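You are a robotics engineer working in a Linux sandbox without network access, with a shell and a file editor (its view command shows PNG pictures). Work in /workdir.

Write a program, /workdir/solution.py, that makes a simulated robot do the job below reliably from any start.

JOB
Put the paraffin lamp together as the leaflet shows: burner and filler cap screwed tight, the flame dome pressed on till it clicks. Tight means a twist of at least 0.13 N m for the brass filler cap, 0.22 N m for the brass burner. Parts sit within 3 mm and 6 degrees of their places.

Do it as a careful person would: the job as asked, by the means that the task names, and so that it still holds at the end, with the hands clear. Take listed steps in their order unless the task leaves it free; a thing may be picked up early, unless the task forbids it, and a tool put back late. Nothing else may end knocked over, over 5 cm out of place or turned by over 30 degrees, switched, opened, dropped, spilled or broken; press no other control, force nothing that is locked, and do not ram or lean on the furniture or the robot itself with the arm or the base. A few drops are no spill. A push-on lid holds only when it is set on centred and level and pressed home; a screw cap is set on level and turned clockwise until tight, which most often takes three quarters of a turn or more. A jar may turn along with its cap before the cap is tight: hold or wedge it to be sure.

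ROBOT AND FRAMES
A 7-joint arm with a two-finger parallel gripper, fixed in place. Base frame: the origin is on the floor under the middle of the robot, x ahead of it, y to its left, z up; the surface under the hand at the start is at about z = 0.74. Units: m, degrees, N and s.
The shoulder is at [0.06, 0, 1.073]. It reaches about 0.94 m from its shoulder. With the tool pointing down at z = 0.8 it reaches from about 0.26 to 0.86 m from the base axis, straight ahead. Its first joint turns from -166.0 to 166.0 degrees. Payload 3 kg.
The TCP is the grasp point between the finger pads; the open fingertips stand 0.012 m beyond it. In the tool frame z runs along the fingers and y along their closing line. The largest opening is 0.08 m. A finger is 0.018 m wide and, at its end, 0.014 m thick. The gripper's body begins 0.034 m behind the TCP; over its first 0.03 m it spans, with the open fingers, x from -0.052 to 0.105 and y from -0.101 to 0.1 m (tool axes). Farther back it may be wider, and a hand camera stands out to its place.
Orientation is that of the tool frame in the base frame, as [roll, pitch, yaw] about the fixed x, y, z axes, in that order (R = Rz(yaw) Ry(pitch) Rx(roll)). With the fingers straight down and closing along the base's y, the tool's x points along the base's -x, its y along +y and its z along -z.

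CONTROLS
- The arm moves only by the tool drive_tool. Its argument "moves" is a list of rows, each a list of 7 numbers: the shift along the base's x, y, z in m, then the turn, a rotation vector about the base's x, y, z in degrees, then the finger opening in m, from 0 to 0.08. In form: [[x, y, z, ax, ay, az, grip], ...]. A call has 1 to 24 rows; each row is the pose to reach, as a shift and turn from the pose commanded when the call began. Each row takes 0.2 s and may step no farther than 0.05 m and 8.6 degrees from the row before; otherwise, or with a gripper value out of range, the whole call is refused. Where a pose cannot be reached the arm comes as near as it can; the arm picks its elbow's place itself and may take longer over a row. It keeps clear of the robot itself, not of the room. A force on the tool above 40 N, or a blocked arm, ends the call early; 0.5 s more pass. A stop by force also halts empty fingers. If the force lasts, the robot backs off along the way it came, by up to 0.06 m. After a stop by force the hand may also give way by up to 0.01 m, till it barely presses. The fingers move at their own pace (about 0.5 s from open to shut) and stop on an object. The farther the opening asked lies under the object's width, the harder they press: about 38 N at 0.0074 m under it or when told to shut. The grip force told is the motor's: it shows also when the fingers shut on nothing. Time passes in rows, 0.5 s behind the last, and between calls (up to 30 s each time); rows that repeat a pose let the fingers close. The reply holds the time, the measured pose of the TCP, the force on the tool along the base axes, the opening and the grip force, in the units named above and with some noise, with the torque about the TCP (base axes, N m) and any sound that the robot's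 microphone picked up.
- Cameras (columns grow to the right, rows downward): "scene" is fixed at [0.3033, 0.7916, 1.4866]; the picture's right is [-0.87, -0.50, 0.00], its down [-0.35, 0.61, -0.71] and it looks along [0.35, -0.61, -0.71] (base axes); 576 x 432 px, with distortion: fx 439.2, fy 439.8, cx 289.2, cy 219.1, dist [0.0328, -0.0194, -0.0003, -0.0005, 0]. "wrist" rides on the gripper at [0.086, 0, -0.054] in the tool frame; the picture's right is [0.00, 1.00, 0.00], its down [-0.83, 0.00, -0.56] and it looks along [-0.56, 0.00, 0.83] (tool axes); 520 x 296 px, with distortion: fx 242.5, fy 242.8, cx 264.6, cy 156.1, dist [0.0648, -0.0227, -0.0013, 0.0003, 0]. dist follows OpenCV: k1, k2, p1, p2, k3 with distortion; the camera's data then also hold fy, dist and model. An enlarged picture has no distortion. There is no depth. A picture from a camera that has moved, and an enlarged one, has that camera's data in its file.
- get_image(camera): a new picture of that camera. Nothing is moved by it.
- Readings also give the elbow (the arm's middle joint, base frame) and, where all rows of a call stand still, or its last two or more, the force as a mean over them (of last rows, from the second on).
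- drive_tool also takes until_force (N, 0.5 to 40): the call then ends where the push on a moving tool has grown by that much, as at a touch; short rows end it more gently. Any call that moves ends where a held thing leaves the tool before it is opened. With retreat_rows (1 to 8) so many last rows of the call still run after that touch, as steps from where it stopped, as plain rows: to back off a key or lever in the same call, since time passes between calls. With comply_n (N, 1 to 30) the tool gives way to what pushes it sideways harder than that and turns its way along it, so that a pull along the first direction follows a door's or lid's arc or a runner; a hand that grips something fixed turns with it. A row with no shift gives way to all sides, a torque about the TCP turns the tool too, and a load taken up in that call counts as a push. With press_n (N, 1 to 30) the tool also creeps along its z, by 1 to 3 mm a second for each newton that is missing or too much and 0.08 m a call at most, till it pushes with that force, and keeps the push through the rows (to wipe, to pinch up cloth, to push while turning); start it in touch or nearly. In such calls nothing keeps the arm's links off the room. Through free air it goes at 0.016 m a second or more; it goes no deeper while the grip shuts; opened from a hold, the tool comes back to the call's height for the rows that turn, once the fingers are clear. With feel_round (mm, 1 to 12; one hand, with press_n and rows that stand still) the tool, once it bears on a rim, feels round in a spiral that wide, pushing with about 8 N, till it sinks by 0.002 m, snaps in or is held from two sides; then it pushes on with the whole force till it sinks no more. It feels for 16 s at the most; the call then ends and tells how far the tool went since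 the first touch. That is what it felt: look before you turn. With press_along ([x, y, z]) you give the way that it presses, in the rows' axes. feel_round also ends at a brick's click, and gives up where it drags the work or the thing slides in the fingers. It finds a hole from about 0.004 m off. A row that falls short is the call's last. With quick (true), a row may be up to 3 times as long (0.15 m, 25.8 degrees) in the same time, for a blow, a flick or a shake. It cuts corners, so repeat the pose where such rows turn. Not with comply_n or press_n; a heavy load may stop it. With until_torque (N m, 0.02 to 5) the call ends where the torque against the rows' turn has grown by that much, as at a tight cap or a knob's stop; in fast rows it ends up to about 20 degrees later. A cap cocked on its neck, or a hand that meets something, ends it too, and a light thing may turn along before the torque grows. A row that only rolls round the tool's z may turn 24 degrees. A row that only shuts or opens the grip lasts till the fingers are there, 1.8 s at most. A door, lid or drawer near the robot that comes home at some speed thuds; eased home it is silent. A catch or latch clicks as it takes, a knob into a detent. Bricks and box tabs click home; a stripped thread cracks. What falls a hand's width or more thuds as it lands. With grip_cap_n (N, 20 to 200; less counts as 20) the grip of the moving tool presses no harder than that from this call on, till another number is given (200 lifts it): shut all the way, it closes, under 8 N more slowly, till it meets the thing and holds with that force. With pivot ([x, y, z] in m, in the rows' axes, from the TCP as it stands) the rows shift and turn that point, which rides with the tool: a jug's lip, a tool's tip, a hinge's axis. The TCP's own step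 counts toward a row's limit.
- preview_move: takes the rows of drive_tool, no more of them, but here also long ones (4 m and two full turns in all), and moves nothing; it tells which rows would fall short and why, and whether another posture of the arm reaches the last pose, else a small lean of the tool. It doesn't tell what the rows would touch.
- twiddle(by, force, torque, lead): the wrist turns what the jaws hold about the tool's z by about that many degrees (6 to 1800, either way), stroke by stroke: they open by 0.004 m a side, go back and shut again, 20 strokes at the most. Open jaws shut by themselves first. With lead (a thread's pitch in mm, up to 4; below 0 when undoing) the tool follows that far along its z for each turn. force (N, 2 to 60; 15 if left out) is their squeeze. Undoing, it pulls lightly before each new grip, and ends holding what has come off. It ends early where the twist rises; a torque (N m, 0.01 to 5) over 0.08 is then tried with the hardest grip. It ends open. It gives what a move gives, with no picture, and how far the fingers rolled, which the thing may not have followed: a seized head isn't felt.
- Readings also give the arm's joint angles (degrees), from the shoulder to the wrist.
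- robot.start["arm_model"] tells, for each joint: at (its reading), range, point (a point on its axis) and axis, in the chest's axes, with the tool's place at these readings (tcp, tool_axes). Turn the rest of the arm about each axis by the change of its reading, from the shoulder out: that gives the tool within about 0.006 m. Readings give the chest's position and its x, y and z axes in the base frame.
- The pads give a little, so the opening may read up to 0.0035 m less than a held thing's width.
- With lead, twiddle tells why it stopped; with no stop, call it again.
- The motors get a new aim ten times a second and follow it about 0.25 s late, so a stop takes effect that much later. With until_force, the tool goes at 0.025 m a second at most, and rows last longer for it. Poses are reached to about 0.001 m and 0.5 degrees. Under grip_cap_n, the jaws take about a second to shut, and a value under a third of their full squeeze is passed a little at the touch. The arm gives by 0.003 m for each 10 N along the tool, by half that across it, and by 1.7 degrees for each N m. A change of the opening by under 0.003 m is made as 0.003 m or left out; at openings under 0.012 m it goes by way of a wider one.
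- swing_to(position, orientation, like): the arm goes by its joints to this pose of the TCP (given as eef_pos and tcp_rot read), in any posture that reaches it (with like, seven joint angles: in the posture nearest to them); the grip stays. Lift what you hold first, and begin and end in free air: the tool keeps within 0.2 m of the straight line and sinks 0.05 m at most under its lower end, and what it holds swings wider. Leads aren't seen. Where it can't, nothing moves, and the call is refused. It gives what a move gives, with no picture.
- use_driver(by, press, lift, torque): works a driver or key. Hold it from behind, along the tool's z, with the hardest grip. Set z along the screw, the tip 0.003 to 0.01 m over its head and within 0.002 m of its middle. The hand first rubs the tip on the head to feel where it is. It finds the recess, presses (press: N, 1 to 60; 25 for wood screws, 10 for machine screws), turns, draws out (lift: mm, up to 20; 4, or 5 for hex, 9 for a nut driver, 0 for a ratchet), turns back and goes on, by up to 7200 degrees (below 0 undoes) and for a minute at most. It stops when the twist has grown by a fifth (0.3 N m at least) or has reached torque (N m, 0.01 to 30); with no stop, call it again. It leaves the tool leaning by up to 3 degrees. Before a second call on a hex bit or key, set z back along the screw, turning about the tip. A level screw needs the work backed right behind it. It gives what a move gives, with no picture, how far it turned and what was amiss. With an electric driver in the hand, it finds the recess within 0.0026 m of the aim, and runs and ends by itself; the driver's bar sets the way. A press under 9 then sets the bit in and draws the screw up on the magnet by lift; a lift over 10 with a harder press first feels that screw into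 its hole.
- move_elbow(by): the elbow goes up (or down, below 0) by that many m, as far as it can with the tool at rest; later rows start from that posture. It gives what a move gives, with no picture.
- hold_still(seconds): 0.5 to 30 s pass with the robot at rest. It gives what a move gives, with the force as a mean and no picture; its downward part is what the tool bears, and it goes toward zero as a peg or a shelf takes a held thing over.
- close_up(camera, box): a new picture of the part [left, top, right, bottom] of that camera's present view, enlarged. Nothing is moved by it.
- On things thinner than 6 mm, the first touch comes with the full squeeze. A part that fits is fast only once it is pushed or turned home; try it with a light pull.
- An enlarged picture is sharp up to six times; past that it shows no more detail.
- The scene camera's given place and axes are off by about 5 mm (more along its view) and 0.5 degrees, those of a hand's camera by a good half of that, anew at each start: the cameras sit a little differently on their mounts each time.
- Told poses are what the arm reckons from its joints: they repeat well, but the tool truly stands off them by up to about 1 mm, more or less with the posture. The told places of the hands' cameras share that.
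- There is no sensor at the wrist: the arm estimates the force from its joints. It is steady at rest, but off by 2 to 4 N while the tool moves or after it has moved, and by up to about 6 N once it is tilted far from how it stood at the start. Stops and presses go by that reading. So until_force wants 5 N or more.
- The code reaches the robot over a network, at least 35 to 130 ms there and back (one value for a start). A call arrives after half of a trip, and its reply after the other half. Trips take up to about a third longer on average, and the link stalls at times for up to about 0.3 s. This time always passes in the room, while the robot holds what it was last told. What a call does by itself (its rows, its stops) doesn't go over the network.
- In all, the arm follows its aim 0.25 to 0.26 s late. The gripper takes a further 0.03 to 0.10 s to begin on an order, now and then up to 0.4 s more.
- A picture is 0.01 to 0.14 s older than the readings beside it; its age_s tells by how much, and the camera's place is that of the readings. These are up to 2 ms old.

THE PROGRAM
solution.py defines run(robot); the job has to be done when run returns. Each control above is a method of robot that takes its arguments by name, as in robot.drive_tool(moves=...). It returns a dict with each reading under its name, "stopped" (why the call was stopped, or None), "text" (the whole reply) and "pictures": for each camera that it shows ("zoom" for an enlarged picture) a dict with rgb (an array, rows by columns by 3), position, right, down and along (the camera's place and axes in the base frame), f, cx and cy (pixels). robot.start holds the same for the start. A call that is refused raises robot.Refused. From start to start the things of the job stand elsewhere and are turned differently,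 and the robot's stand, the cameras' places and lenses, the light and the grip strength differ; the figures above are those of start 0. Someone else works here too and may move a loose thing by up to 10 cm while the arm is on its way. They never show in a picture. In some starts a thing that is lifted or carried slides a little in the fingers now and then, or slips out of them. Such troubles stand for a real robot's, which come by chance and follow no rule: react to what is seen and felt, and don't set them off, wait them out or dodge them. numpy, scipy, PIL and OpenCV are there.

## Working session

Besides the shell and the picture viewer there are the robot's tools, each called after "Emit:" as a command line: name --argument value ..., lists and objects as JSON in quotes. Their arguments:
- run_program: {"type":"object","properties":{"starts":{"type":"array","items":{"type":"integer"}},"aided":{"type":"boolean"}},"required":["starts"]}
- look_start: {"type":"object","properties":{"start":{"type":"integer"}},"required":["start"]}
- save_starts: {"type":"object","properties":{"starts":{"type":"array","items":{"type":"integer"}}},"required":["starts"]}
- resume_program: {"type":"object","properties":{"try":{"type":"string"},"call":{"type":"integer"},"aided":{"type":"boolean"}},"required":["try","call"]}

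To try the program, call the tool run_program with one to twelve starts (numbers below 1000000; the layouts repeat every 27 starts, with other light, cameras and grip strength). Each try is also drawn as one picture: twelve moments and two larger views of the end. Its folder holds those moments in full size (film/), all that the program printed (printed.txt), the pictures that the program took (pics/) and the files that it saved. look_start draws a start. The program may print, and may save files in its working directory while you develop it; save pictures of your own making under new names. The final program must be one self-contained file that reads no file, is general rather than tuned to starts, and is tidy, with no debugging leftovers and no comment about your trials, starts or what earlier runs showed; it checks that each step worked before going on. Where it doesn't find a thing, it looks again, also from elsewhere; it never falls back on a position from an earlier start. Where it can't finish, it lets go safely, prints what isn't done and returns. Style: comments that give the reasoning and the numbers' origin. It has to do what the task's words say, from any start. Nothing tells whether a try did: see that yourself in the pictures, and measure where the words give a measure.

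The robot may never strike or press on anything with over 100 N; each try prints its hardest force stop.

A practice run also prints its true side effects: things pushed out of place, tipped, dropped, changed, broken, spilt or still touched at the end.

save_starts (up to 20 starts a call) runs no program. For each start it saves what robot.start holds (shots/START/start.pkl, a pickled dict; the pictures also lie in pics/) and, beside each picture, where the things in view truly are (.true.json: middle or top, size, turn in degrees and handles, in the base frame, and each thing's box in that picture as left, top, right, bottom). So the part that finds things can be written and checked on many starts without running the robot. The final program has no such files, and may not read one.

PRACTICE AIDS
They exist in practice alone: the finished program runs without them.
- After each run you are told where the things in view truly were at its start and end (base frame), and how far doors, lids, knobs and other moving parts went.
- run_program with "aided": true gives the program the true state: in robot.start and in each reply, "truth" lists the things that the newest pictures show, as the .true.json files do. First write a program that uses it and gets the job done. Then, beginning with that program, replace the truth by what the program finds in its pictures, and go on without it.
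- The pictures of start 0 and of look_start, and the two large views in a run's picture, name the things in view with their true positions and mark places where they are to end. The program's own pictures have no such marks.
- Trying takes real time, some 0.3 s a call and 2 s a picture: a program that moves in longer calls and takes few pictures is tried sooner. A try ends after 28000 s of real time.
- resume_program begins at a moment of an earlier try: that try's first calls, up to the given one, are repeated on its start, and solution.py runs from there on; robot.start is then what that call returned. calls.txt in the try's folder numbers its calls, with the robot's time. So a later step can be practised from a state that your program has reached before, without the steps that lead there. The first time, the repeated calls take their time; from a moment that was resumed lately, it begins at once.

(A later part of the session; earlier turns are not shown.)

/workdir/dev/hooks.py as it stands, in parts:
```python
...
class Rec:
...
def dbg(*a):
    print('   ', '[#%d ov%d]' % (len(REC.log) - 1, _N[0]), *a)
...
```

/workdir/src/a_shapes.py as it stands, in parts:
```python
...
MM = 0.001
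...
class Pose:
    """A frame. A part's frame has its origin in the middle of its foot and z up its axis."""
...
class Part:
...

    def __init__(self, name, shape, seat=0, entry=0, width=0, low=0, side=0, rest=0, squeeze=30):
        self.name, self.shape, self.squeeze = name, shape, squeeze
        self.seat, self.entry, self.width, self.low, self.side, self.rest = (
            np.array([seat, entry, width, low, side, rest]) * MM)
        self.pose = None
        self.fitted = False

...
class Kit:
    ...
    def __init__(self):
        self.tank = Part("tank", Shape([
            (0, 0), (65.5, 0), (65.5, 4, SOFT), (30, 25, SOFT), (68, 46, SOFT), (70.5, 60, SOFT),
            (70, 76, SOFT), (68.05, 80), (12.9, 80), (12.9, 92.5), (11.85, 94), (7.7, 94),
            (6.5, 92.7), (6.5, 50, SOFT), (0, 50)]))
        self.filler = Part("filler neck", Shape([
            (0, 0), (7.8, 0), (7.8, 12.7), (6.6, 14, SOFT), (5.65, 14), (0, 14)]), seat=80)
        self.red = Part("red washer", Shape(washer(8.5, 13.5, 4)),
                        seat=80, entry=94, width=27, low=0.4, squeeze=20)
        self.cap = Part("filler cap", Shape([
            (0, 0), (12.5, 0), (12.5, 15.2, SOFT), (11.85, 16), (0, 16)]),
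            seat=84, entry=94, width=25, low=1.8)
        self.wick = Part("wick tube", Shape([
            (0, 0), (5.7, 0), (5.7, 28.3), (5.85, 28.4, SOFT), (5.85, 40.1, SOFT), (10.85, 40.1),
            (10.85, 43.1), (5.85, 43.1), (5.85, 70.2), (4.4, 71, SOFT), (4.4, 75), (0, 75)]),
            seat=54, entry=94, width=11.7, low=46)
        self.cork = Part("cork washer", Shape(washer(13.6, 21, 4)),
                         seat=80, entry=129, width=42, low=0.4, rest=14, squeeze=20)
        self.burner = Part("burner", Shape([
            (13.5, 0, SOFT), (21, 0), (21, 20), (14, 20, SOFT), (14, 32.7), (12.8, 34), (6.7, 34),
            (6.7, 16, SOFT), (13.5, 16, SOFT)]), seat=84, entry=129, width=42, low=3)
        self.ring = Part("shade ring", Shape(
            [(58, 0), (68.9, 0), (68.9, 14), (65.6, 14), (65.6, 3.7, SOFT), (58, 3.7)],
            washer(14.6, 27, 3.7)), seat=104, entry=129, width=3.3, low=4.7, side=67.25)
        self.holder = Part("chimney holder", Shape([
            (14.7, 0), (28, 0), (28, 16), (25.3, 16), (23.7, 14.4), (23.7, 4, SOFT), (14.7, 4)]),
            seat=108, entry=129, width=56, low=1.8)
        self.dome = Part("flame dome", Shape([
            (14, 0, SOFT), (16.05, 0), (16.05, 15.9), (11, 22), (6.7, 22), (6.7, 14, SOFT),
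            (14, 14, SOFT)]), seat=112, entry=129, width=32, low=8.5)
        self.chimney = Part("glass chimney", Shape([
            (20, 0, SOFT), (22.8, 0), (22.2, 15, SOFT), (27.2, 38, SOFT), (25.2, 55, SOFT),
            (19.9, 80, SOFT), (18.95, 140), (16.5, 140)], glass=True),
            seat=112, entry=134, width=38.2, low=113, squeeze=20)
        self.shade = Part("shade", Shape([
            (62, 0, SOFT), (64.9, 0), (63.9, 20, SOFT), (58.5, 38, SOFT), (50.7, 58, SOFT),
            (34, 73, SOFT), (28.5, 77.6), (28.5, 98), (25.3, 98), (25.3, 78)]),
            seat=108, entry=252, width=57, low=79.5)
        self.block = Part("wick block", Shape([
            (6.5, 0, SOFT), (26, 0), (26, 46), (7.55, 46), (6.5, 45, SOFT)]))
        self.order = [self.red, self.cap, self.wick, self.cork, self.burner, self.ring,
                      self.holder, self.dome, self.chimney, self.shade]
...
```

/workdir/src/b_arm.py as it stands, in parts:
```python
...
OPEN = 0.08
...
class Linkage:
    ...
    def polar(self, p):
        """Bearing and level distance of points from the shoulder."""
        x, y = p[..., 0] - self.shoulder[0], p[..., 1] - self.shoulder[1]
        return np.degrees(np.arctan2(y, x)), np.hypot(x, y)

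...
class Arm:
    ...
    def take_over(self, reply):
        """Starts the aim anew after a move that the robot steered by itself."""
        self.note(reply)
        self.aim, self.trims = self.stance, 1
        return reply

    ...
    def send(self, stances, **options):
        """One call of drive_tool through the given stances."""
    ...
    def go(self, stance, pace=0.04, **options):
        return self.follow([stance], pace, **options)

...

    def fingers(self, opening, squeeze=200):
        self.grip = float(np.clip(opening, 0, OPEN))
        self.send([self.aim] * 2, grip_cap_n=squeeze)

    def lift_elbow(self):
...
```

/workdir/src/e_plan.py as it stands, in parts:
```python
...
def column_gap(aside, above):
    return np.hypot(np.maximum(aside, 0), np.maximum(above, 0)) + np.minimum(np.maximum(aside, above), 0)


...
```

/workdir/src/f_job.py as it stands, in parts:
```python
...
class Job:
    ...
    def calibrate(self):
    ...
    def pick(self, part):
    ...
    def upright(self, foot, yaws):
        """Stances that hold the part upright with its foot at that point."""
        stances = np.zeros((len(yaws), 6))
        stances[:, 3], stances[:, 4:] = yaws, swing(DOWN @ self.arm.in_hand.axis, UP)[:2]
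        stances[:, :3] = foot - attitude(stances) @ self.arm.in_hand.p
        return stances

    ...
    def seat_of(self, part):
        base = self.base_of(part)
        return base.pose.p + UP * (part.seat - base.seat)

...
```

```bash
cd /workdir && cat src/e_plan.py src/f_job.py dev/hooks.py
```

```text
# ---------------------------------------------------------------------------------------------
# Planning

class Planner:
    """Chooses stances and paths that the arm reaches and that keep it clear of the things."""

    def __init__(self, arm, kit):
        self.arm, self.kit, self.linkage = arm, kit, arm.linkage
        self.leaflet = None  # frame in the middle of its lower edge, x pointing to its back

    def gap(self, points, but=()):
        """Distance of the points from the things; each counts as solid down to the table."""
        gap = np.full(points.shape[:-1], 1.0, np.float32)
        for part in self.kit.placed(but=self.arm.held):
            if part in but:
                continue
            skin, middle = part.pose.out(part.shape.skin), part.middle
            aside = np.hypot(points[..., 0] - middle[0], points[..., 1] - middle[1])
            radii, tops = np.hypot(*(skin - middle)[:, :2].T), skin[:, 2]
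            # Two columns: the whole thing up to where it narrows, and its narrow top.
            wide = radii > 0.7 * radii.max()
            for radius, top in ((radii.max(), tops[wide].max()),
                                (radii[tops >= tops[wide].max() - MM].max(), tops.max()))[:1]:
                gap = np.minimum(gap, column_gap(aside - radius, points[..., 2] - top))
            above = tops > tops[wide].max() + MM
            if above.any():
                gap = np.minimum(gap, column_gap(aside - radii[above].max(),
                                                 points[..., 2] - tops.max()))
        if self.leaflet is not None:
            x, y, z = np.moveaxis(self.leaflet.into(points), -1, 0)
            face = unit(np.array([-LEAFLET[2], LEAFLET[0]]))
            gap = np.minimum(gap, np.maximum(np.maximum(face[0] * x + face[1] * z, z - LEAFLET[2]),
                                             np.abs(y) - LEAFLET[1] / 2))
        return gap

    def rate(self, stances, opening, but=(), in_hand=None):
        """For each stance: the least gap of hand, load and arm (-1 if out of reach), and a strain.

        The fingers may come near the things in `but`, and near the table.
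        """
        angles, joints, met = self.linkage.solve(stances)
        gaps = np.full(len(stances), -1.0)
        if met.any():
            R, p, joints = attitude(stances[met]).transpose(0, 2, 1), stances[met, None, :3], joints[met]
            boxes = hand_boxes(opening)
            fingers, body = ((box_skin(b) @ R + p).astype(np.float32) for b in (boxes[:4], boxes[4:]))
            found = [self.gap(fingers, but), self.gap(body, but), body[..., 2] - TABLE]
            if in_hand is not None:
                found.append(self.gap(in_hand.out(self.arm.held.shape.skin) @ R + p, but))
            # The forearm and the wrist, as balls of 0.07 m.
            share = np.linspace(0, 1, 7)[:, None]
            balls = np.concatenate([joints[:, None, a] + share * (joints[:, None, b] - joints[:, None, a])
                                    for a, b in ((3, 5), (5, 6))], 1)
            found += [self.gap(balls) - 0.07, balls[..., 2] - TABLE - 0.07]
            gaps[met] = np.concatenate(found, 1).min(1)
        # An arm that is nearly straight or near a joint's end is less exact and less free.
        spare = np.minimum(angles - self.linkage.range[:, 0], self.linkage.range[:, 1] - angles).min(1)
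        return gaps, np.maximum(0, 50 - angles[:, 3]) / 17 + np.maximum(0, 25 - spare) / 17

    def yaws(self, place, step=10):
        """The yaws that the wrist's last joint allows there."""
        return self.linkage.polar(place)[0] + np.arange(-110, 201, step)

    def choose(self, stances, cost, opening, lift, but=(), in_hand=None, least=3 * MM, want=0.02):
        """The index of the cheapest stance that is clear, also when raised by lift."""
        gaps, strain = self.rate(stances, opening, but, in_hand)
        cost = cost + strain + 4 * np.maximum(0, 1 - gaps / want) ** 2
        cost += np.abs(stances[:, 3] - self.arm.aim[3]) / 600
        usable = np.flatnonzero(gaps > least)
        if len(usable) and lift:
            usable = usable[self.rate(raised(stances[usable], lift), opening, but, in_hand)[0] > least]
        return usable[cost[usable].argmin()] if len(usable) else None

    def route(self, goal):
        """A path to the goal: up, around the shoulder at the lowest clear height, and down."""
        start, shoulder = self.arm.aim, self.linkage.shoulder
        (a0, a1), (r0, r1) = self.linkage.polar(np.array([start, goal]))
        count = 2 + int(np.linalg.norm(goal[:2] - start[:2]) / 0.025 + abs(goal[3] - start[3]) / 12)
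        share = np.linspace(0, 1, count)
        best = None
        for extra, inward in itertools.product(np.arange(0, 0.33, 0.02), (0, 0.04)):
            path = start + share[:, None] * (goal - start)
            angle = np.radians(a0 + share * (a1 - a0))
            radius = r0 + share * (r1 - r0) - inward * np.minimum(1, 3 * np.sin(np.pi * share))
            path[:, 0] = shoulder[0] + radius * np.cos(angle)
            path[:, 1] = shoulder[1] + radius * np.sin(angle)
            path[:, 2] = np.maximum(path[:, 2], min(start[2], goal[2]) + extra)
            gap = self.rate(path, max(self.arm.grip, self.arm.opening), in_hand=self.arm.in_hand)[0].min()
            if best is None or gap > best[0] + MM:
                best = gap, path
            if gap > 0.022:
                break
        if best[0] < 2 * MM:
            raise Trouble("there is no clear way for the arm")
        return np.vstack([best[1], goal])


def column_gap(aside, above):
    return np.hypot(np.maximum(aside, 0), np.maximum(above, 0)) + np.minimum(np.maximum(aside, above), 0)


LEAFLET = np.array([0.193, 0.42, 0.265])  # its depth, width and height as it stands


# ---------------------------------------------------------------------------------------------
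# The job

LEVEL = np.zeros(3)


class Job:
    def __init__(self, robot):
        self.robot = robot
        self.kit = Kit()
        self.arm = Arm(robot)
        self.eyes = Eyes(robot, self.arm)
        self.planner = Planner(self.arm, self.kit)

    def travel(self, goal):
        if not self.arm.follow(self.planner.route(goal)):
            raise Trouble("the arm was stopped on its way: " + self.arm.reply["stopped"])
        self.arm.trim()
        self.arm.lift_elbow()

    def viewpoint(self, target, distance, bearing=0, tilt=0):
        """Brings the wrist camera to look at the target, as near as can be to the way asked."""
        wanted = self.arm.linkage.polar(target)[0] + bearing
        options = grid(self.planner.yaws(target, 20), [-20, -10, 0, 10, 20, 30], [0, 0.04, 0.09, 0.16])
        stances = np.zeros((len(options), 6))
        stances[:, 3], stances[:, 5] = options[:, 0], -options[:, 1]
        mount = self.eyes.mount
        spot = mount.p + mount.axis * (distance + options[:, 2:])
        stances[:, :3] = target - (attitude(stances) @ spot[..., None])[..., 0]
        cost = abs(options[:, 0] - wanted) / 40 + abs(options[:, 1] - tilt) / 15 + options[:, 2] / 0.04
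        best = self.planner.choose(stances, cost, OPEN, 0, in_hand=self.arm.in_hand, least=0.025, want=0.03)
        if best is None:
            raise Trouble("the camera cannot be brought to look there")
        self.travel(stances[best])

    def measure(self, part, within, rise=0.5 * MM, lean=0.0, view=None):
        """Measures a part that stands within so many metres of where it is thought to be."""
        view = view or self.eyes.zoom(part.pose.out(part.shape.skin), within + 2 * MM)
        pose, share = fit(part.shape, part.pose, Pose(part.middle), [view],
                          [within, within, rise, lean, lean, 0], [within, within, 2 * (rise - 0.5 * MM), 0, 0, 0],
                          self.kit.placed(but=part))
        dbg('measure', part.name, pose.p * 1000, 'moved', (pose.p - part.pose.p) * 1000, 'tilt %.1f share %.2f' % (pose.tilt, share))
        if share > 0.35:
            part.pose = pose
        return share > 0.35

    def calibrate(self):
        tank, filler = self.kit.tank, self.kit.filler
        views = []
        for bearing, tilt, distance in ((0, -20, 0.3), (-90, 0, 0.16), (0, 15, 0.16), (90, -15, 0.16), (180, 0, 0.2)):
            top = tank.pose.p + UP * 0.085
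            self.viewpoint(top, distance, bearing, tilt)
            self.arm.send([self.arm.aim])
            views.append(self.eyes.zoom(tank.pose.out(tank.shape.skin), 0.008))
            for part, z in ((tank, 0.087), (filler, 0.007)):
                views.append(self.eyes.zoom(part.pose.out(Shape.ring(0.013, z, 8)[0]), 0.014))
        share = self.eyes.calibrate([tank, filler], views)
        d = self.eyes.told_mount.inverse() * self.eyes.mount
        dbg('calibrated %.2f' % share, np.round((self.eyes.mount.p - self.eyes.told_mount.p) * 1000, 2).tolist(), np.round(Rotation.from_matrix(d.R).as_rotvec(degrees=True), 2).tolist(), tank.pose.p * 1000, filler.pose.p * 1000)

    def grasps(self, part):
        """Candidate stances for gripping the part, and their costs."""
        kit = self.kit
        tilts = [60, -60] if part is kit.shade else [0, 4, -4, 8, -8, 13, -13, -19, -25, -32, -40]
        options = grid(self.planner.yaws(part.pose.p), tilts, sorted({-part.side, part.side}))
        if part is kit.shade:
            options = options[options[:, 1] < 0]
        stances = np.zeros((len(options), 6))
        stances[:, 3], stances[:, 5] = options[:, 0], -options[:, 1]
        R, tilt = attitude(stances), np.radians(np.abs(options[:, 1]))
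        height = part.low + PAD * (np.cos(tilt) + np.sin(tilt))
        stances[:, :3] = part.pose.p + UP * height[:, None] - R @ PAD_MIDDLE + R[..., 1] * options[:, 2:]
        return stances, np.abs(options[:, 1]) / (4 if part.shape.height < 0.01 else 12)

    def pick(self, part):
        arm = self.arm
        opening = min(part.width + 0.014, OPEN)
        stances, cost = self.grasps(part)
        lift = part.shape.height - part.low + 0.04
        best = self.planner.choose(stances, cost, opening, lift, but=[part])
        if best is None:
            raise Trouble("no grip")
        offset = stances[best] - np.r_[part.pose.p, LEVEL]
        dbg('grasp', part.name, stances[best] * [1000, 1000, 1000, 1, 1, 1])
        arm.grip = OPEN
        self.travel(raised(stances[best], lift))
        if not (self.measure(part, 0.008) and self.measure(part, 0.001)):
            raise Trouble("not seen")
        stance = offset + np.r_[part.pose.p, LEVEL]
        arm.grip = opening
        arm.go(raised(stance, part.shape.height - part.low + 0.008), 0.015)
        arm.trim()
        if not arm.feel(raised(stance, 0.004), 0.005, 8):
            raise Trouble("touch")
        if part.low < MM:
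            arm.feel(raised(stance, -0.003), 0.7 * MM, 5)
            dbg('touch at', (arm.stance - stance)[:3] * 1000)
            arm.go(np.r_[stance[:2], arm.stance[2] + 0.3 * MM, stance[3:]])
        else:
            arm.feel(stance)
        arm.fingers(part.width - 0.008, part.squeeze)
        dbg('gripped', arm.opening * 1000, arm.reply['gripper_force'], (arm.stance - stance)[:3] * 1000)
        arm.held, arm.in_hand = part, arm.tool.inverse() * part.pose
        if not arm.go(raised(arm.aim, 0.04), 0.012):
            raise Trouble("lost")
        arm.trim()
        self.measure_held()

    def measure_held(self):
        arm, part = self.arm, self.arm.held
        view = self.eyes.zoom(part.pose.out(part.shape.skin), 0.005)
        about = view.tool * Pose(PAD_MIDDLE)
        pose, share = fit(part.shape, view.tool * arm.in_hand, about, [view],
                          [2 * MM, 0.5 * MM, 1 * MM, 1, 3, 0], [3 * MM, 0, 3 * MM, 0, 5, 0])
        new = view.tool.inverse() * pose
        dbg('held', part.name, new.p * 1000, 'moved', (new.p - arm.in_hand.p) * 1000, 'lean', swing(arm.in_hand.axis, new.axis), 'share %.2f' % share, 'o %.1f F %s' % (arm.opening * 1000, arm.reply['force']))
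        if share > 0.3:
            arm.in_hand, part.pose = new, arm.tool * new
        return share > 0.3

    def upright(self, foot, yaws):
        """Stances that hold the part upright with its foot at that point."""
        stances = np.zeros((len(yaws), 6))
        stances[:, 3], stances[:, 4:] = yaws, swing(DOWN @ self.arm.in_hand.axis, UP)[:2]
        stances[:, :3] = foot - attitude(stances) @ self.arm.in_hand.p
        return stances

    def base_of(self, part):
        kit = self.kit
        return {kit.red: kit.filler, kit.cap: kit.filler, kit.wick: kit.tank, kit.cork: kit.tank,
                kit.burner: kit.tank, kit.ring: kit.burner, kit.holder: kit.burner,
                kit.dome: kit.burner, kit.chimney: kit.holder, kit.shade: kit.ring}[part]

    def seat_of(self, part):
        base = self.base_of(part)
        return base.pose.p + UP * (part.seat - base.seat)

    def place(self, part):
        arm, kit = self.arm, self.kit
        base = self.base_of(part)
        lamp = [p for p in kit.all if p.fitted]
        drop = {kit.cork: 0.004, kit.dome: 0.006, kit.cap: 0.0, kit.burner: 0.0}.get(part, 0)
        depth = part.entry - part.seat
        stances = self.upright(self.seat_of(part), self.planner.yaws(base.pose.p))
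        best = self.planner.choose(stances, np.abs(stances[:, 3] - arm.linkage.polar(base.pose.p)[0] - 45) / 300, arm.opening + 0.008, depth + 0.025, but=lamp)
        if best is None:
            raise Trouble("no place")
        yaw = [stances[best, 3]]
        self.travel(raised(stances[best], depth + 0.025))
        self.measure_held()
        if base is kit.tank:
            view = self.eyes.zoom(base.pose.out(Shape.ring(0.013, 0.087, 8)[0]), 0.014)
            self.measure(base, 0.004, view=view)
        else:
            self.measure(base, 0.004)
        stance = self.upright(self.seat_of(part), yaw)[0]
        arm.go(raised(stance, depth + 0.004), 0.01)
        arm.trim()
        dbg('over', (arm.stance - arm.aim) * [1000, 1000, 1000, 1, 1, 1])
        ok = arm.feel(raised(stance, drop - 0.001 * (drop == 0)), 0.0015)
        dbg('down', ok, (arm.stance - stance) * [1000, 1000, 1000, 1, 1, 1], arm.reply['force'])
        if part in (kit.cap, kit.burner):
            for k in range(3):
                r = arm.take_over(self.robot.twiddle(by=720, force=20, torque=0.2 if part is kit.cap else 0.32, lead=1.5))
                dbg('twiddled', (arm.stance - stance) * [1000, 1000, 1000, 1, 1, 1])
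                if 'twist' in r['text'] or r['stopped']:
                    break
        arm.held = arm.in_hand = None
        arm.fingers(part.width + 0.006)
        part.pose, part.fitted = Pose(self.seat_of(part)), True
        arm.go(raised(arm.aim, part.shape.height - part.low + 0.045 + (0.05 if part in (kit.shade, kit.cork) else 0)), 0.015)
        arm.trim()
        arm.fingers(OPEN)
        self.measure(part, 0.002, 0.004, 3)
        if part is kit.dome:
            arm.fingers(0)
            top = np.r_[self.seat_of(part) + UP * (0.022 + TIP), arm.aim[3], 0, 0]
            arm.go(raised(top, 0.012), 0.01)
            arm.feel(raised(top, -0.012), 0.001, 30)
            dbg('pressed', (arm.stance - top) * [1000, 1000, 1000, 1, 1, 1], arm.reply['force'])
            arm.go(raised(top, 0.05), 0.01)
            arm.fingers(OPEN)
            self.measure(part, 0.002, 0.004, 3)


def run(robot):
    job = Job(robot)
    kit = job.kit
    T = {t['name']: t for t in robot.start['truth']}
    names = dict(tank='paraffin lamp tank', red='small red washer', cap='brass filler cap', wick='wick tube', cork='cork washer', burner='brass burner', ring='shade ring', holder='chimney holder', dome='steel flame dome', chimney='glass chimney', shade='lamp shade', block='wick block')
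    for k, n in names.items():
        if n in T:
            getattr(kit, k).pose = Pose(T[n]['centre'][:2] + [T[n]['foot_top_z'][0]])
    a = np.radians(T['paraffin lamp tank']['yaw'])
    kit.filler.pose = Pose(kit.tank.pose.p + [0.053 * np.cos(a), 0.053 * np.sin(a), 0.08])
    kit.tank.fitted = kit.filler.fitted = True
    job.planner.leaflet = Pose([0.875, 0.327, TABLE])
    job.calibrate()
    for part in kit.order:
        job.pick(part)
        job.place(part)
    job.viewpoint(kit.tank.pose.p + UP * 0.15, 0.35, 0, 30)
    job.eyes.zoom(kit.shade.pose.out(kit.shade.shape.skin), 0.05)

# ======== development hooks (not part of the program) ========
import pickle, os, sys, time
np.set_printoptions(suppress=True, precision=1, linewidth=200)
_fit = fit
_N = [0]
def _overlay(shape, pose, views, others, text):
    for v in views:
        im = np.ascontiguousarray(v.rgb.copy())
        pts, _ = v.outline(shape, pose, others)
        for u in v.project(pts):
            cv2.circle(im, (int(round(u[0])), int(round(u[1]))), 0, (0, 255, 255), -1)
        cv2.putText(im, text, (4, 14), 0, 0.45, (255, 255, 0), 1)
        os.makedirs('ov', exist_ok=True)
        _N[0] += 1
        cv2.imwrite('ov/%03d.jpg' % _N[0], im[..., ::-1], [1, 92])
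def fit(shape, pose, about, views, sigma, search=(0,) * 6, others=()):
    out = _fit(shape, pose, about, views, sigma, search, others)
    if sys._getframe(1).f_code.co_name not in QUIET:
        _overlay(shape, out[0], views, others, '%d %s %.2f' % (_N[0] + 1, sys._getframe(1).f_code.co_name, out[1]))
    return out
QUIET = set()
class Rec:
    def __init__(s, robot):
        s.r = robot; s.start = robot.start; s.Refused = robot.Refused; s.log = [('start', {}, robot.start)]
    def __getattr__(s, name):
        def call(**kw):
            r = getattr(s.r, name)(**kw)
            s.log.append((name, kw, r))
            extra = [l for l in r['text'].split('\n') if l.split(':')[0] not in KNOWN and 'times; it has' not in l and l != 'taken']
            if extra or name in ('twiddle',):
                print('      #%d %s t=%s p=%s F=%s M=%s o=%s g=%s | %s' % (len(s.log) - 1, name, r.get('time'), r.get('eef_pos'), r.get('force'), r.get('moment'), r.get('opening'), r.get('gripper_force'), ' / '.join(extra).replace('; the commanded pose now lies on the row\'s line, as far along as the tool got', '')))
            return r
        return call
KNOWN = {'time', 'eef_pos', 'tcp_rot', 'force', 'moment', 'opening', 'gripper_force', 'joint angles', 'elbow', "joints allow a turn about the tool's z of", 'chest position', 'chest axes', 'mean force'}
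def dbg(*a):
    print('   ', '[#%d ov%d]' % (len(REC.log) - 1, _N[0]), *a)
_run = run
def run(robot):
    global REC
    REC = Rec(robot)
    t0 = time.time(); c0 = time.process_time()
    try:
        _run(REC)
    finally:
        print('real %.0f s, cpu %.0f s' % (time.time() - t0, time.process_time() - c0))
        for n, kw, r in REC.log[1:]:
            for p in r.get('pictures', {}).values():
                p['rgb'] = None
        pickle.dump(REC.log, open('rec.pkl', 'wb'))
```

```bash
cd /workdir && cat runs/010_start0/printed.txt | cut -c1-260; ls runs/010_start0 runs/010_start0/ov
```

```text
    [#25 ov30] calibrated 0.86 [1.6, -0.22, 0.67] [-0.22, 0.4, 0.08] [577.1 149.9 739.9] [622.5 122.5 819.8]
    [#25 ov30] grasp red washer [ 790.  -194.   752.4  165.1    0.    -0. ]
    [#27 ov31] measure red washer [ 790.4 -194.5  739.4] moved [ 0.4 -0.5 -0.6] tilt 0.0 share 0.97
    [#28 ov32] measure red washer [ 790.3 -194.3  739.7] moved [-0.1  0.2  0.3] tilt 0.0 share 0.98
      #31 drive_tool t=34.9 p=[0.79, -0.194, 0.7528] F=[1.8, -0.1, 0.8] M=[-0.05, 0.39, -0.16] o=0.041 g=0.0 | stopped in row 11: the force on the tool changed by as much as was asked
    [#31 ov32] touch at [-0.3  0.3  0.7]
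    [#33 ov32] gripped 19.599999999999998 4.8 [0.2 0.1 1. ]
    [#35 ov33] held red washer [-3.5  0.1 14.6] moved [-3.3 -0.   1.2] lean [ 0.1 -0.5  0. ] share 0.37 o 19.6 F [0.4, -0.2, -2.0]
    [#37 ov34] held red washer [-3.6  0.1 14.7] moved [-0.1 -0.1  0.1] lean [-0.1  0.1 -0. ] share 0.38 o 19.6 F [1.6, -0.4, -0.5]
    [#38 ov35] measure filler neck [622.  121.6 820.8] moved [-0.5 -0.9  1. ] tilt 0.0 share 0.70
    [#39 ov35] over [ 0.4 -0.2 -0.6 -0.3 -0.   0.1]
      #40 drive_tool t=47.9 p=[0.6213, 0.1186, 0.8464] F=[0.9, 0.5, -1.7] M=[-0.15, -0.08, -0.27] o=0.0196 g=5.2 | stopped in row 9: the force on the tool changed by as much as was asked
    [#40 ov35] down False [ 0.9  0.1 10.8 -0.4 -0.   0.1] [0.9, 0.5, -1.7]
    [#44 ov36] measure red washer [623.5 120.8 823.1] moved [ 1.5 -0.7  2.3] tilt 0.1 share 0.31
    [#44 ov36] grasp filler cap [ 666.  -118.   753.8   59.     0.    -0. ]
    [#46 ov37] measure filler cap [ 667.1 -118.9  740.1] moved [ 1.1 -0.9  0.1] tilt 0.0 share 0.81
    [#47 ov38] measure filler cap [ 666.9 -118.6  740.1] moved [-0.3  0.3 -0. ] tilt 0.0 share 0.81
    [#51 ov38] gripped 24.1 28.9 [ 0.3  0.2 -0.4]
    [#53 ov39] held filler cap [-0.7 -0.2 14.1] moved [-1.  -0.3  0.7] lean [ 0.1 -0.5 -0. ] share 0.91 o 24.1 F [0.9, 0.1, -2.2]
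    [#55 ov40] held filler cap [-0.8 -0.1 14.2] moved [-0.1  0.1  0.1] lean [-0.1  0.  -0. ] share 0.89 o 24.1 F [0.1, -1.1, -1.1]
    [#56 ov41] measure filler neck [622.3 121.7 820.9] moved [0.2 0.2 0.1] tilt 0.0 share 0.53
    [#57 ov41] over [ 0.2  0.3  0.1 -0.1  0.1 -0.1]
      #58 drive_tool t=69.7 p=[0.6219, 0.1214, 0.853] F=[0.2, 0.6, 2.1] M=[-0.08, 0.24, -0.32] o=0.0241 g=28.9 | stopped in row 5: the force on the tool changed by as much as was asked
    [#58 ov41] down False [ 0.1  0.3 13.9 -0.1  0.2 -0.1] [0.2, 0.6, 2.1]
      #59 twiddle t=91.2 p=[0.6213, 0.121, 0.8593] F=[0.9, -0.5, -0.9] M=[0.09, 0.01, -0.22] o=0.0004 g=0.0 | fingers rolled: 190.0 / strokes: 2 / stopped: the grip shut on nothing
    [#59 ov41] twiddled [ -0.5  -0.1  20.2 -10.2  -0.    0. ]
    [#63 ov42] measure filler cap [620.5 123.3 828.8] moved [-1.7  1.5  3.9] tilt 0.7 share 0.32
    [#63 ov42] grasp wick tube [744.  155.  798.   52.8   0.   -0. ]
    [#65 ov43] measure wick tube [745.1 154.5 739.7] moved [ 1.1 -0.5 -0.3] tilt 0.0 share 0.85
    [#66 ov44] measure wick tube [744.4 154.5 739.3] moved [-0.7 -0.  -0.3] tilt 0.0 share 0.85
    [#70 ov44] gripped 11.799999999999999 31.2 [ 0.  -0.4 -0.1]
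    [#72 ov45] held wick tube [-2.8  0.1 57.3] moved [-2.5 -0.2 -0.5] lean [-0. -2.  0.] share 0.88 o 11.8 F [0.3, -0.2, -2.6]
    [#74 ov46] held wick tube [-3.5  0.2 58.4] moved [-0.7  0.1  1. ] lean [-0.1  0.6 -0. ] share 0.64 o 11.8 F [1.0, -0.7, -2.0]
    [#75 ov47] measure tank [577.1 149.8 740.2] moved [-0.1 -0.1  0.3] tilt 0.0 share 0.66
    [#76 ov47] over [ 0.1  0.  -0.2 -0.1  0.   0.1]
    [#78 ov47] down True [-0.   0.6 -0.5 -0.2 -0.1 -0.1] [2.8, 2.0, 0.3]
    [#82 ov48] measure wick tube [576.3 149.  794.7] moved [-0.7 -0.9  0.5] tilt 0.5 share 0.87
    [#82 ov48] grasp cork washer [546.   -6.  766.4  59.3   0.   -0. ]
    [#84 ov49] measure cork washer [546.3  -6.5 753.8] moved [ 0.3 -0.5 -0.2] tilt 0.0 share 0.91
    [#85 ov50] measure cork washer [546.4  -6.5 753.7] moved [ 0.1  0.  -0.1] tilt 0.0 share 0.87
      #88 drive_tool t=130.9 p=[0.5467, -0.0068, 0.7665] F=[1.1, 0.5, 1.0] M=[0.13, 0.36, -0.27] o=0.0557 g=0.0 | stopped in row 9: the force on the tool changed by as much as was asked
    [#88 ov50] touch at [ 0.3 -0.3  0.4]
    [#90 ov50] gripped 40.9 17.8 [0.  0.  0.5]
    [#92 ov51] held cork washer [-0.6 -0.2 13. ] moved [-0.6 -0.1  0.1] lean [-0.1  0.1  0. ] share 0.78 o 40.9 F [1.8, 0.8, -2.6]
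real 146 s, cpu 7 s
Traceback (most recent call last):
  File "solution.py", line 1027, in run
    _run(REC)
    ~~~~^^^^^
  File "solution.py", line 981, in run
    job.place(part)
    ~~~~~~~~~^^^^^^
  File "solution.py", line 927, in place
    raise Trouble("no place")
<run_path>.Trouble: no place
runs/010_start0:
calls.txt
film
film.png
ov
pics
printed.txt
rec.pkl
solution.py

runs/010_start0/ov:
001.jpg
002.jpg
003.jpg
004.jpg
005.jpg
006.jpg
007.jpg
008.jpg
009.jpg
010.jpg
011.jpg
012.jpg
013.jpg
014.jpg
015.jpg
016.jpg
017.jpg
018.jpg
019.jpg
020.jpg
021.jpg
022.jpg
023.jpg
024.jpg
025.jpg
026.jpg
027.jpg
028.jpg
029.jpg
030.jpg
031.jpg
032.jpg
033.jpg
034.jpg
035.jpg
036.jpg
037.jpg
038.jpg
039.jpg
040.jpg
041.jpg
042.jpg
043.jpg
044.jpg
045.jpg
046.jpg
047.jpg
048.jpg
049.jpg
050.jpg
051.jpg
```

```bash
cd /workdir && cat dev/mont.py && python3 dev/mont.py /tmp/m.png 3 1 runs/010_start0/ov/03{2,3,5,6,9}.jpg runs/010_start0/ov/04{1,5,6,7}.jpg && echo ok
```

```text
import sys, numpy as np
from PIL import Image, ImageDraw
def mont(files, cols, out, scale=1.0, labels=None):
    ims=[Image.open(f).convert('RGB') if isinstance(f,str) else Image.fromarray(f) for f in files]
    ims=[i.resize((int(i.width*scale),int(i.height*scale)),Image.LANCZOS) for i in ims]
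    w=max(i.width for i in ims);h=max(i.height for i in ims)
    rows=(len(ims)+cols-1)//cols
    M=Image.new('RGB',(w*cols,h*rows))
    for k,i in enumerate(ims):
        M.paste(i,((k%cols)*w,(k//cols)*h))
        lab = labels[k] if labels else (files[k] if isinstance(files[k],str) else str(k))
        ImageDraw.Draw(M).text(((k%cols)*w+3,(k//cols)*h+3),str(lab)[-40:],fill=(255,255,0))
    M.save(out)
if __name__=='__main__':
    mont(sys.argv[4:],int(sys.argv[2]),sys.argv[1],float(sys.argv[3]))
ok
```

View /tmp/m.png

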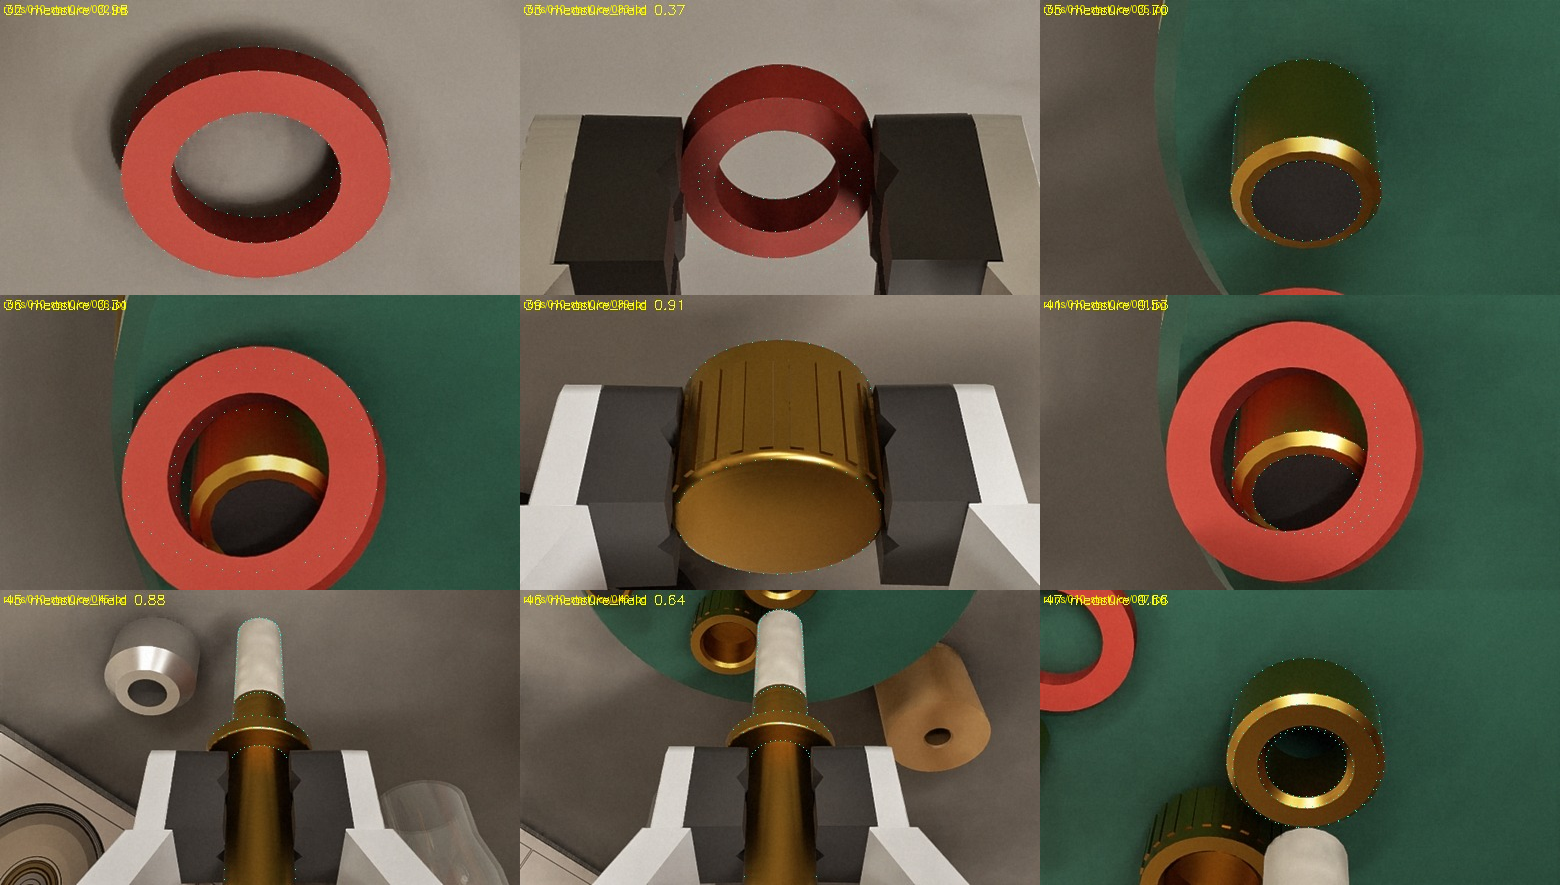

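```bash
cd /workdir && python3 - <<'E'
import pickle,numpy as np
s=pickle.load(open('shots/0/start.pkl','rb'))
print(s.keys())
m=s['arm_model']
for k in m: print(k, m[k])
log=pickle.load(open('runs/010_start0/rec.pkl','rb'))
print(log[40][2]['text']); print(log[40][2].keys()); print(log[59][2]['text'])
E
head -5 runs/010_start0/calls.txt
```

```text
dict_keys(['stopped', 'text', 'time', 'eef_pos', 'tcp_rot', 'force', 'moment', 'opening', 'gripper_force', 'joint angles', 'elbow', 'chest position', 'chest axes', 'pictures', 'arm_model'])
at [26.14, -39.03, 1.24, 154.1, 0.88, 64.9, 26.75]
range [[-164.0, 164.0], [-99.0, 99.0], [-164.0, 164.0], [6.0, 174.0], [-164.0, 164.0], [-33.0, 179.0], [-209.0, 119.0]]
point [[0.06, 0.0, 0.0], [0.06, 0.0, 0.0], [-0.1186, -0.0877, 0.2455], [-0.0619, -0.0578, 0.2974], [0.2794, 0.1155, 0.2094], [0.2794, 0.1155, 0.2094], [0.358, 0.1551, 0.1024]]
axis [[0.0, 0.0, 1.0], [-0.4405, 0.8977, 0.0], [-0.5653, -0.2774, 0.7768], [-0.4555, 0.8901, -0.0136], [0.8089, 0.4075, -0.4238], [-0.4497, 0.8932, 0.0003], [0.0002, 0.0005, -1.0]]
slides [False, False, False, False, False, False, False]
tcp [0.358, 0.1551, 0.0024]
tool_axes [[-1.0, 0.0004, -0.0002], [0.0004, 1.0, 0.0005], [0.0002, 0.0005, -1.0]]
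time: 47.9
eef_pos: [0.6213, 0.1186, 0.8464]
tcp_rot: [-179.9, -0.4, -118.1]
force: [0.9, 0.5, -1.7]
moment: [-0.15, -0.08, -0.27]
opening: 0.0196
gripper_force: 5.2
joint angles: [21.2, 24.5, -9.0, 122.1, 6.0, 34.0, -54.0]
elbow: [0.2559, 0.062, 1.3271]
joints allow a turn about the tool's z of: [210.0, -200.0]
chest position: [-0.0001, -0.0, 1.0732]
chest axes: [[1.0, 0.0, 0.0], [0.0, 1.0, 0.0], [0.0, 0.0, 1.0]]
stopped in row 9: the force on the tool changed by as much as was asked; the commanded pose now lies on the row's line, as far along as the tool got
dict_keys(['stopped', 'text', 'time', 'eef_pos', 'tcp_rot', 'force', 'moment', 'opening', 'gripper_force', 'joint angles', 'elbow', "joints allow a turn about the tool's z of", 'chest position', 'chest axes', 'stopped in row 9', 'truth', 'pictures'])
time: 91.2
eef_pos: [0.6213, 0.121, 0.8593]
tcp_rot: [-180.0, -0.3, -128.0]
force: [0.9, -0.5, -0.9]
mean force: [0.91, -0.51, -0.94]
moment: [0.09, 0.01, -0.22]
opening: 0.0004
gripper_force: 0.0
joint angles: [17.1, 22.8, -4.9, 122.1, 2.9, 35.5, -41.8]
elbow: [0.251, 0.0519, 1.3331]
chest position: [-0.0001, -0.0, 1.0732]
chest axes: [[1.0, 0.0, 0.0], [0.0, 1.0, 0.0], [0.0, 0.0, 1.0]]
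fingers rolled: 190.0
strokes: 2
stopped: the grip shut on nothing
1 2.4 s drive_tool
2 3.2 s drive_tool
3 3.2 s close_up
4 3.2 s close_up
5 3.3 s close_up
```

```bash
cd /workdir && python3 - <<'E'
import re
p='src/e_plan.py'; s=open(p).read()
old=s[s.index("            # Two columns:"):s.index("        if self.leaflet is not None:")]
new='''            # Two columns: the thing up to where it narrows, and what stands out above that.
            shoulder = tops[radii > 0.7 * radii.max()].max()
            gap = np.minimum(gap, column_gap(aside - radii.max(), points[..., 2] - shoulder))
            if tops.max() > shoulder + MM:
                gap = np.minimum(gap, column_gap(aside - radii[tops > shoulder + MM].max(),
                                                 points[..., 2] - tops.max()))
'''
s=s.replace(old,new)
old=s[s.index("            share = np.linspace(0, 1, 7)[:, None]"):s.index("            found += [self.gap(balls)")]
new='''            elbow, wrist, flange = joints[:, 3:4], joints[:, 5:6], joints[:, 6:7] - 0.08 * R[:, 2:]
            share = np.linspace(0, 1, 7)[:, None]
            balls = np.concatenate([elbow + share * (wrist - elbow), (wrist + flange) / 2, flange], 1)
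'''
s=s.replace(old,new)
open(p,'w').write(s)

p='src/b_arm.py'; s=open(p).read()
s=s.replace('''    def fingers(self, opening, squeeze=200):
        self.grip = float(np.clip(opening, 0, OPEN))
        self.send([self.aim] * 2, grip_cap_n=squeeze)
''','''    def fingers(self, opening):
        self.grip = float(np.clip(opening, 0, OPEN))
        self.send([self.aim] * 2)
''')
open(p,'w').write(s)

p='src/a_shapes.py'; s=open(p).read()
s=s.replace("side=0, rest=0, squeeze=30):","side=0, rest=0, squeeze=6):")
s=s.replace("self.name, self.shape, self.squeeze = name, shape, squeeze","self.name, self.shape = name, shape")
s=s.replace('''self.seat, self.entry, self.width, self.low, self.side, self.rest = (
            np.array([seat, entry, width, low, side, rest]) * MM)''','''self.seat, self.entry, self.width, self.low, self.side, self.rest, self.squeeze = (
            np.array([seat, entry, width, low, side, rest, squeeze]) * MM)''')
s=s.replace("width=27, low=0.4, squeeze=20)","width=27, low=0.4, squeeze=1)")
s=s.replace("rest=14, squeeze=20)","rest=14, squeeze=3)")
s=s.replace("low=113, squeeze=20)","low=113, squeeze=3)")
s=s.replace("seat=84, entry=129, width=42, low=3)","seat=84, entry=129, width=28, low=21)")
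open(p,'w').write(s)

p='src/f_job.py'; s=open(p).read()
s=s.replace("arm.fingers(part.width - 0.008, part.squeeze)","arm.fingers(part.width - part.squeeze)")
old=s[s.index("            for k in range(3):\n                r = arm.take_over"):s.index("        arm.held = arm.in_hand = None")]
new='''            self.screw(part, stance)
'''
s=s.replace(old,new)
s=s.replace('''    def place(self, part):''','''    def screw(self, part, stance):
        arm = self.arm
        arm.fingers(0)
        arm.send([arm.aim] * 5, press_n=10)
        dbg('pressed', (arm.stance - stance) * [1000, 1000, 1000, 1, 1, 1], arm.reply['force'], arm.reply['moment'])
        m0 = arm.reply['moment'][2]
        for k in range(60):
            if arm.joints[6] > 95:
                arm.held = arm.in_hand = None
                arm.fingers(part.width + 0.008)
                arm.go(arm.aim + [0, 0, 0, 270, 0, 0])
                arm.fingers(0)
                arm.send([arm.aim] * 5, press_n=10)
                m0 = arm.reply['moment'][2]
            goal = np.r_[stance[:2], arm.aim[2], arm.aim[3] - 20, stance[4:]]
            r = arm.send([arm.aim + (goal - arm.aim) * s for s in np.linspace(0, 1, 9)[1:]], press_n=10, until_torque=0.2 if part is self.kit.cap else 0.32)
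            dbg('turn', (arm.stance - stance) * [1000, 1000, 1000, 1, 1, 1], arm.reply['force'], arm.reply['moment'], arm.reply['opening'])
            if r['stopped'] or abs(r['moment'][2] - m0) > 0.45:
                break
        for k in range(2):
            arm.send([arm.aim] * 3)
            dbg('rest', (arm.stance - stance) * [1000, 1000, 1000, 1, 1, 1], arm.reply['force'], arm.reply['moment'], arm.reply['opening'])

    def place(self, part):''')
s=s.replace('''        yaw = [stances[best, 3]]''','''        yaw = [stances[best, 3]]
        if part in (kit.cap, kit.burner):
            yaw = [arm.linkage.polar(base.pose.p)[0] + 180]
            stances[best] = self.upright(self.seat_of(part), yaw)[0]''')
s=s.replace('''    job.calibrate()
    for part in kit.order:
        job.pick(part)
        job.place(part)
''','''    if not restore(job):
        job.calibrate()
    for part in kit.order:
        if not part.fitted:
            checkpoint(job, part.name)
            job.pick(part)
            job.place(part)
''')
open(p,'w').write(s)

p='dev/hooks.py'; s=open(p).read()
s=s.replace('''_run = run
def run(robot):
    global REC
    REC = Rec(robot)
''','''def checkpoint(job, name):
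    P = lambda q: None if q is None else (q.p, q.R)
    st = dict(start=REC.start, mount=P(job.eyes.mount), leaflet=P(job.planner.leaflet), aim=job.arm.aim, grip=job.arm.grip,
              parts=[(P(p.pose), {k: v for k, v in p.__dict__.items() if k in KEEP}) for p in job.kit.all], call=CALL0 + len(REC.log) - 1)
    pickle.dump(st, open('ck_%s.pkl' % name.replace(' ', '_'), 'wb'))
    print('== %s  call %d  t=%s' % (name, st['call'], job.arm.reply['time']))
KEEP = {'fitted'}
CK, CALL0 = None, 0
def restore(job):
    if CK is None:
        return False
    P = lambda q: None if q is None else Pose(*q)
    job.eyes.mount, job.planner.leaflet = P(CK['mount']), P(CK['leaflet'])
    for p, (pose, d) in zip(job.kit.all, CK['parts']):
        p.pose = P(pose); p.__dict__.update(d)
    job.arm.take_over(REC.r.drive_tool(moves=[[0, 0, 0, 0, 0, 0, CK['grip']]]))
    job.arm.aim, job.arm.grip = CK['aim'], CK['grip']
    return True
_run = run
def run(robot):
    global REC, CK, CALL0
    REC = Rec(robot)
    if robot.start['time'] > 0:
        CK = pickle.load(open(open('/workdir/dev/resume.txt').read().strip(), 'rb'))
        REC.start, CALL0 = CK['start'], CK['call'] + 1
''')
open(p,'w').write(s)
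E
cat src/*.py dev/hooks.py > solution.py; python3 -c "import ast;ast.parse(open('solution.py').read())"
```

```text
(no output)
```

Emit:
run_program --starts '[0]' --aided true

```text
start 0: the program ran to its end; ended at 433 s after 270 calls; force stops 1, the hardest at 42 N; side effects: none; picture: runs/011_start0/film.png
truly, at the start (base frame, m): paraffin lamp tank middle [0.576, 0.15, 0.787], turned -31.0 degrees; small red washer middle [0.79, -0.194, 0.742], turned 175.0 degrees; wick tube middle [0.744, 0.155, 0.777], turned 153.0 degrees; cork washer middle [0.546, -0.006, 0.756], turned -119.0 degrees; shade ring middle [0.819, -0.036, 0.747], turned -170.0 degrees; chimney holder middle [0.506, 0.504, 0.748], turned 43.0 degrees; glass chimney middle [0.768, 0.318, 0.81], turned 162.0 degrees; lamp shade middle [0.572, -0.291, 0.789], turned -150.0 degrees; brass filler cap middle [0.666, -0.118, 0.748], turned -85.0 degrees; brass burner middle [0.676, 0.44, 0.757], turned -138.0 degrees; steel flame dome middle [0.8, 0.166, 0.751], turned 50.0 degrees; wick block middle [0.58, 0.3, 0.763], turned -90.0 degrees; washer board middle [0.533, -0.028, 0.747], turned -119.0 degrees
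truly, at the end (base frame, m): paraffin lamp tank middle [0.578, 0.151, 0.787], turned -77.0 degrees; small red washer middle [0.59, 0.1, 0.822], turned 34.0 degrees; shade ring middle [0.578, 0.151, 0.856], turned -32.0 degrees; glass chimney middle [0.579, 0.151, 0.927], turned 163.0 degrees; lamp shade middle [0.58, 0.151, 0.902], turned -154.0 degrees; brass filler cap middle [0.59, 0.1, 0.836], turned -23.0 degrees; washer board middle [0.533, -0.028, 0.747], turned -119.0 degrees
 the hardest at 42 N
    [#253 ov87] gripped 56.2 23.3 [0.1 0.4 0.6]
      #254 drive_tool t=393.1 p=[0.5754, -0.2885, 0.8726] F=[-0.1, 2.6, -5.1] M=[-0.13, -0.06, -0.07] o=0.0562 g=23.5 | stops so far: 1, the hardest at 42 N
    [#255 ov88] held shade [-78.9  -0.   50.7] moved [ 0.8 -0.1  1.2] lean [0.1 0.2 0.1] share 0.91 o 56.2 F [-0.1, 2.6, -5.1]
      #256 drive_tool t=398.2 p=[0.5807, 0.1552, 1.1149] F=[0.0, 2.8, -3.7] M=[-0.21, -0.05, -0.06] o=0.0562 g=22.8 | stops so far: 1, the hardest at 42 N
    [#257 ov89] held shade [-78.9  -0.1  50.7] moved [ 0.  -0.1 -0. ] lean [0. 0. 0.] share 0.92 o 56.2 F [0.0, 2.8, -3.7]
    [#258 ov90] measure shade ring [579.4 150.5 847.8] moved [ 0.7 -0.3 -0.2] tilt 0.2 share 0.93
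      #259 drive_tool t=400.0 p=[0.5817, 0.1543, 1.0932] F=[0.7, 2.2, -2.8] M=[-0.21, -0.09, -0.2] o=0.0562 g=22.8 | stops so far: 1, the hardest at 42 N
    [#259 ov90] over [ 0.   0.3 -0.3  0.2  0.1 -0.1]
      #260 drive_tool t=404.7 p=[0.5819, 0.1536, 1.0637] F=[-0.1, 3.3, -2.7] M=[-0.2, -0.24, 0.32] o=0.0562 g=23.1 | stops so far: 1, the hardest at 42 N
      #261 drive_tool t=409.5 p=[0.5816, 0.1541, 1.0324] F=[-0.7, 4.4, -3.0] M=[-0.37, -0.21, 0.16] o=0.0562 g=22.8 | stops so far: 1, the hardest at 42 N
      #262 drive_tool t=414.0 p=[0.5816, 0.1543, 1.0028] F=[-0.2, 3.6, -2.2] M=[0.0, -0.19, 0.05] o=0.0562 g=22.6 | stops so far: 1, the hardest at 42 N
      #263 drive_tool t=418.6 p=[0.5818, 0.1541, 0.9726] F=[0.4, 3.7, -2.6] M=[-0.18, -0.26, 0.09] o=0.0562 g=22.7 | stops so far: 1, the hardest at 42 N
      #264 drive_tool t=423.1 p=[0.5821, 0.154, 0.9458] F=[0.1, 3.8, 1.6] M=[-0.46, -0.06, 0.09] o=0.0562 g=22.6 | stops so far: 1, the hardest at 42 N
    [#264 ov90] down True [ 0.4  0.   0.3  0.1 -0.1 -0. ] [0.1, 3.8, 1.6]
      #265 drive_tool t=424.9 p=[0.5821, 0.154, 0.9459] F=[0.6, 3.5, -1.0] M=[-0.44, -0.02, 0.09] o=0.0633 g=0.1 | stops so far: 1, the hardest at 42 N
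      #266 drive_tool t=427.4 p=[0.5816, 0.1536, 1.058] F=[-0.5, 2.4, -3.6] M=[-0.28, -0.09, -0.04] o=0.0633 g=0.0 | stops so far: 1, the hardest at 42 N
      #267 drive_tool t=428.6 p=[0.5816, 0.1536, 1.0581] F=[-0.4, 2.5, -3.6] M=[-0.27, -0.09, -0.04] o=0.08 g=0.0 | stops so far: 1, the hardest at 42 N
    [#268 ov91] measure shade [580.2 150.8 852.6] moved [0.9 0.2 0.8] tilt 0.2 share 0.88
      #269 drive_tool t=432.6 p=[0.4925, -0.0465, 1.0394] F=[1.3, 1.1, -0.3] M=[-0.27, 0.17, -0.21] o=0.08 g=0.0 | stops so far: 1, the hardest at 42 N
real 767 s, cpu 14 s
```

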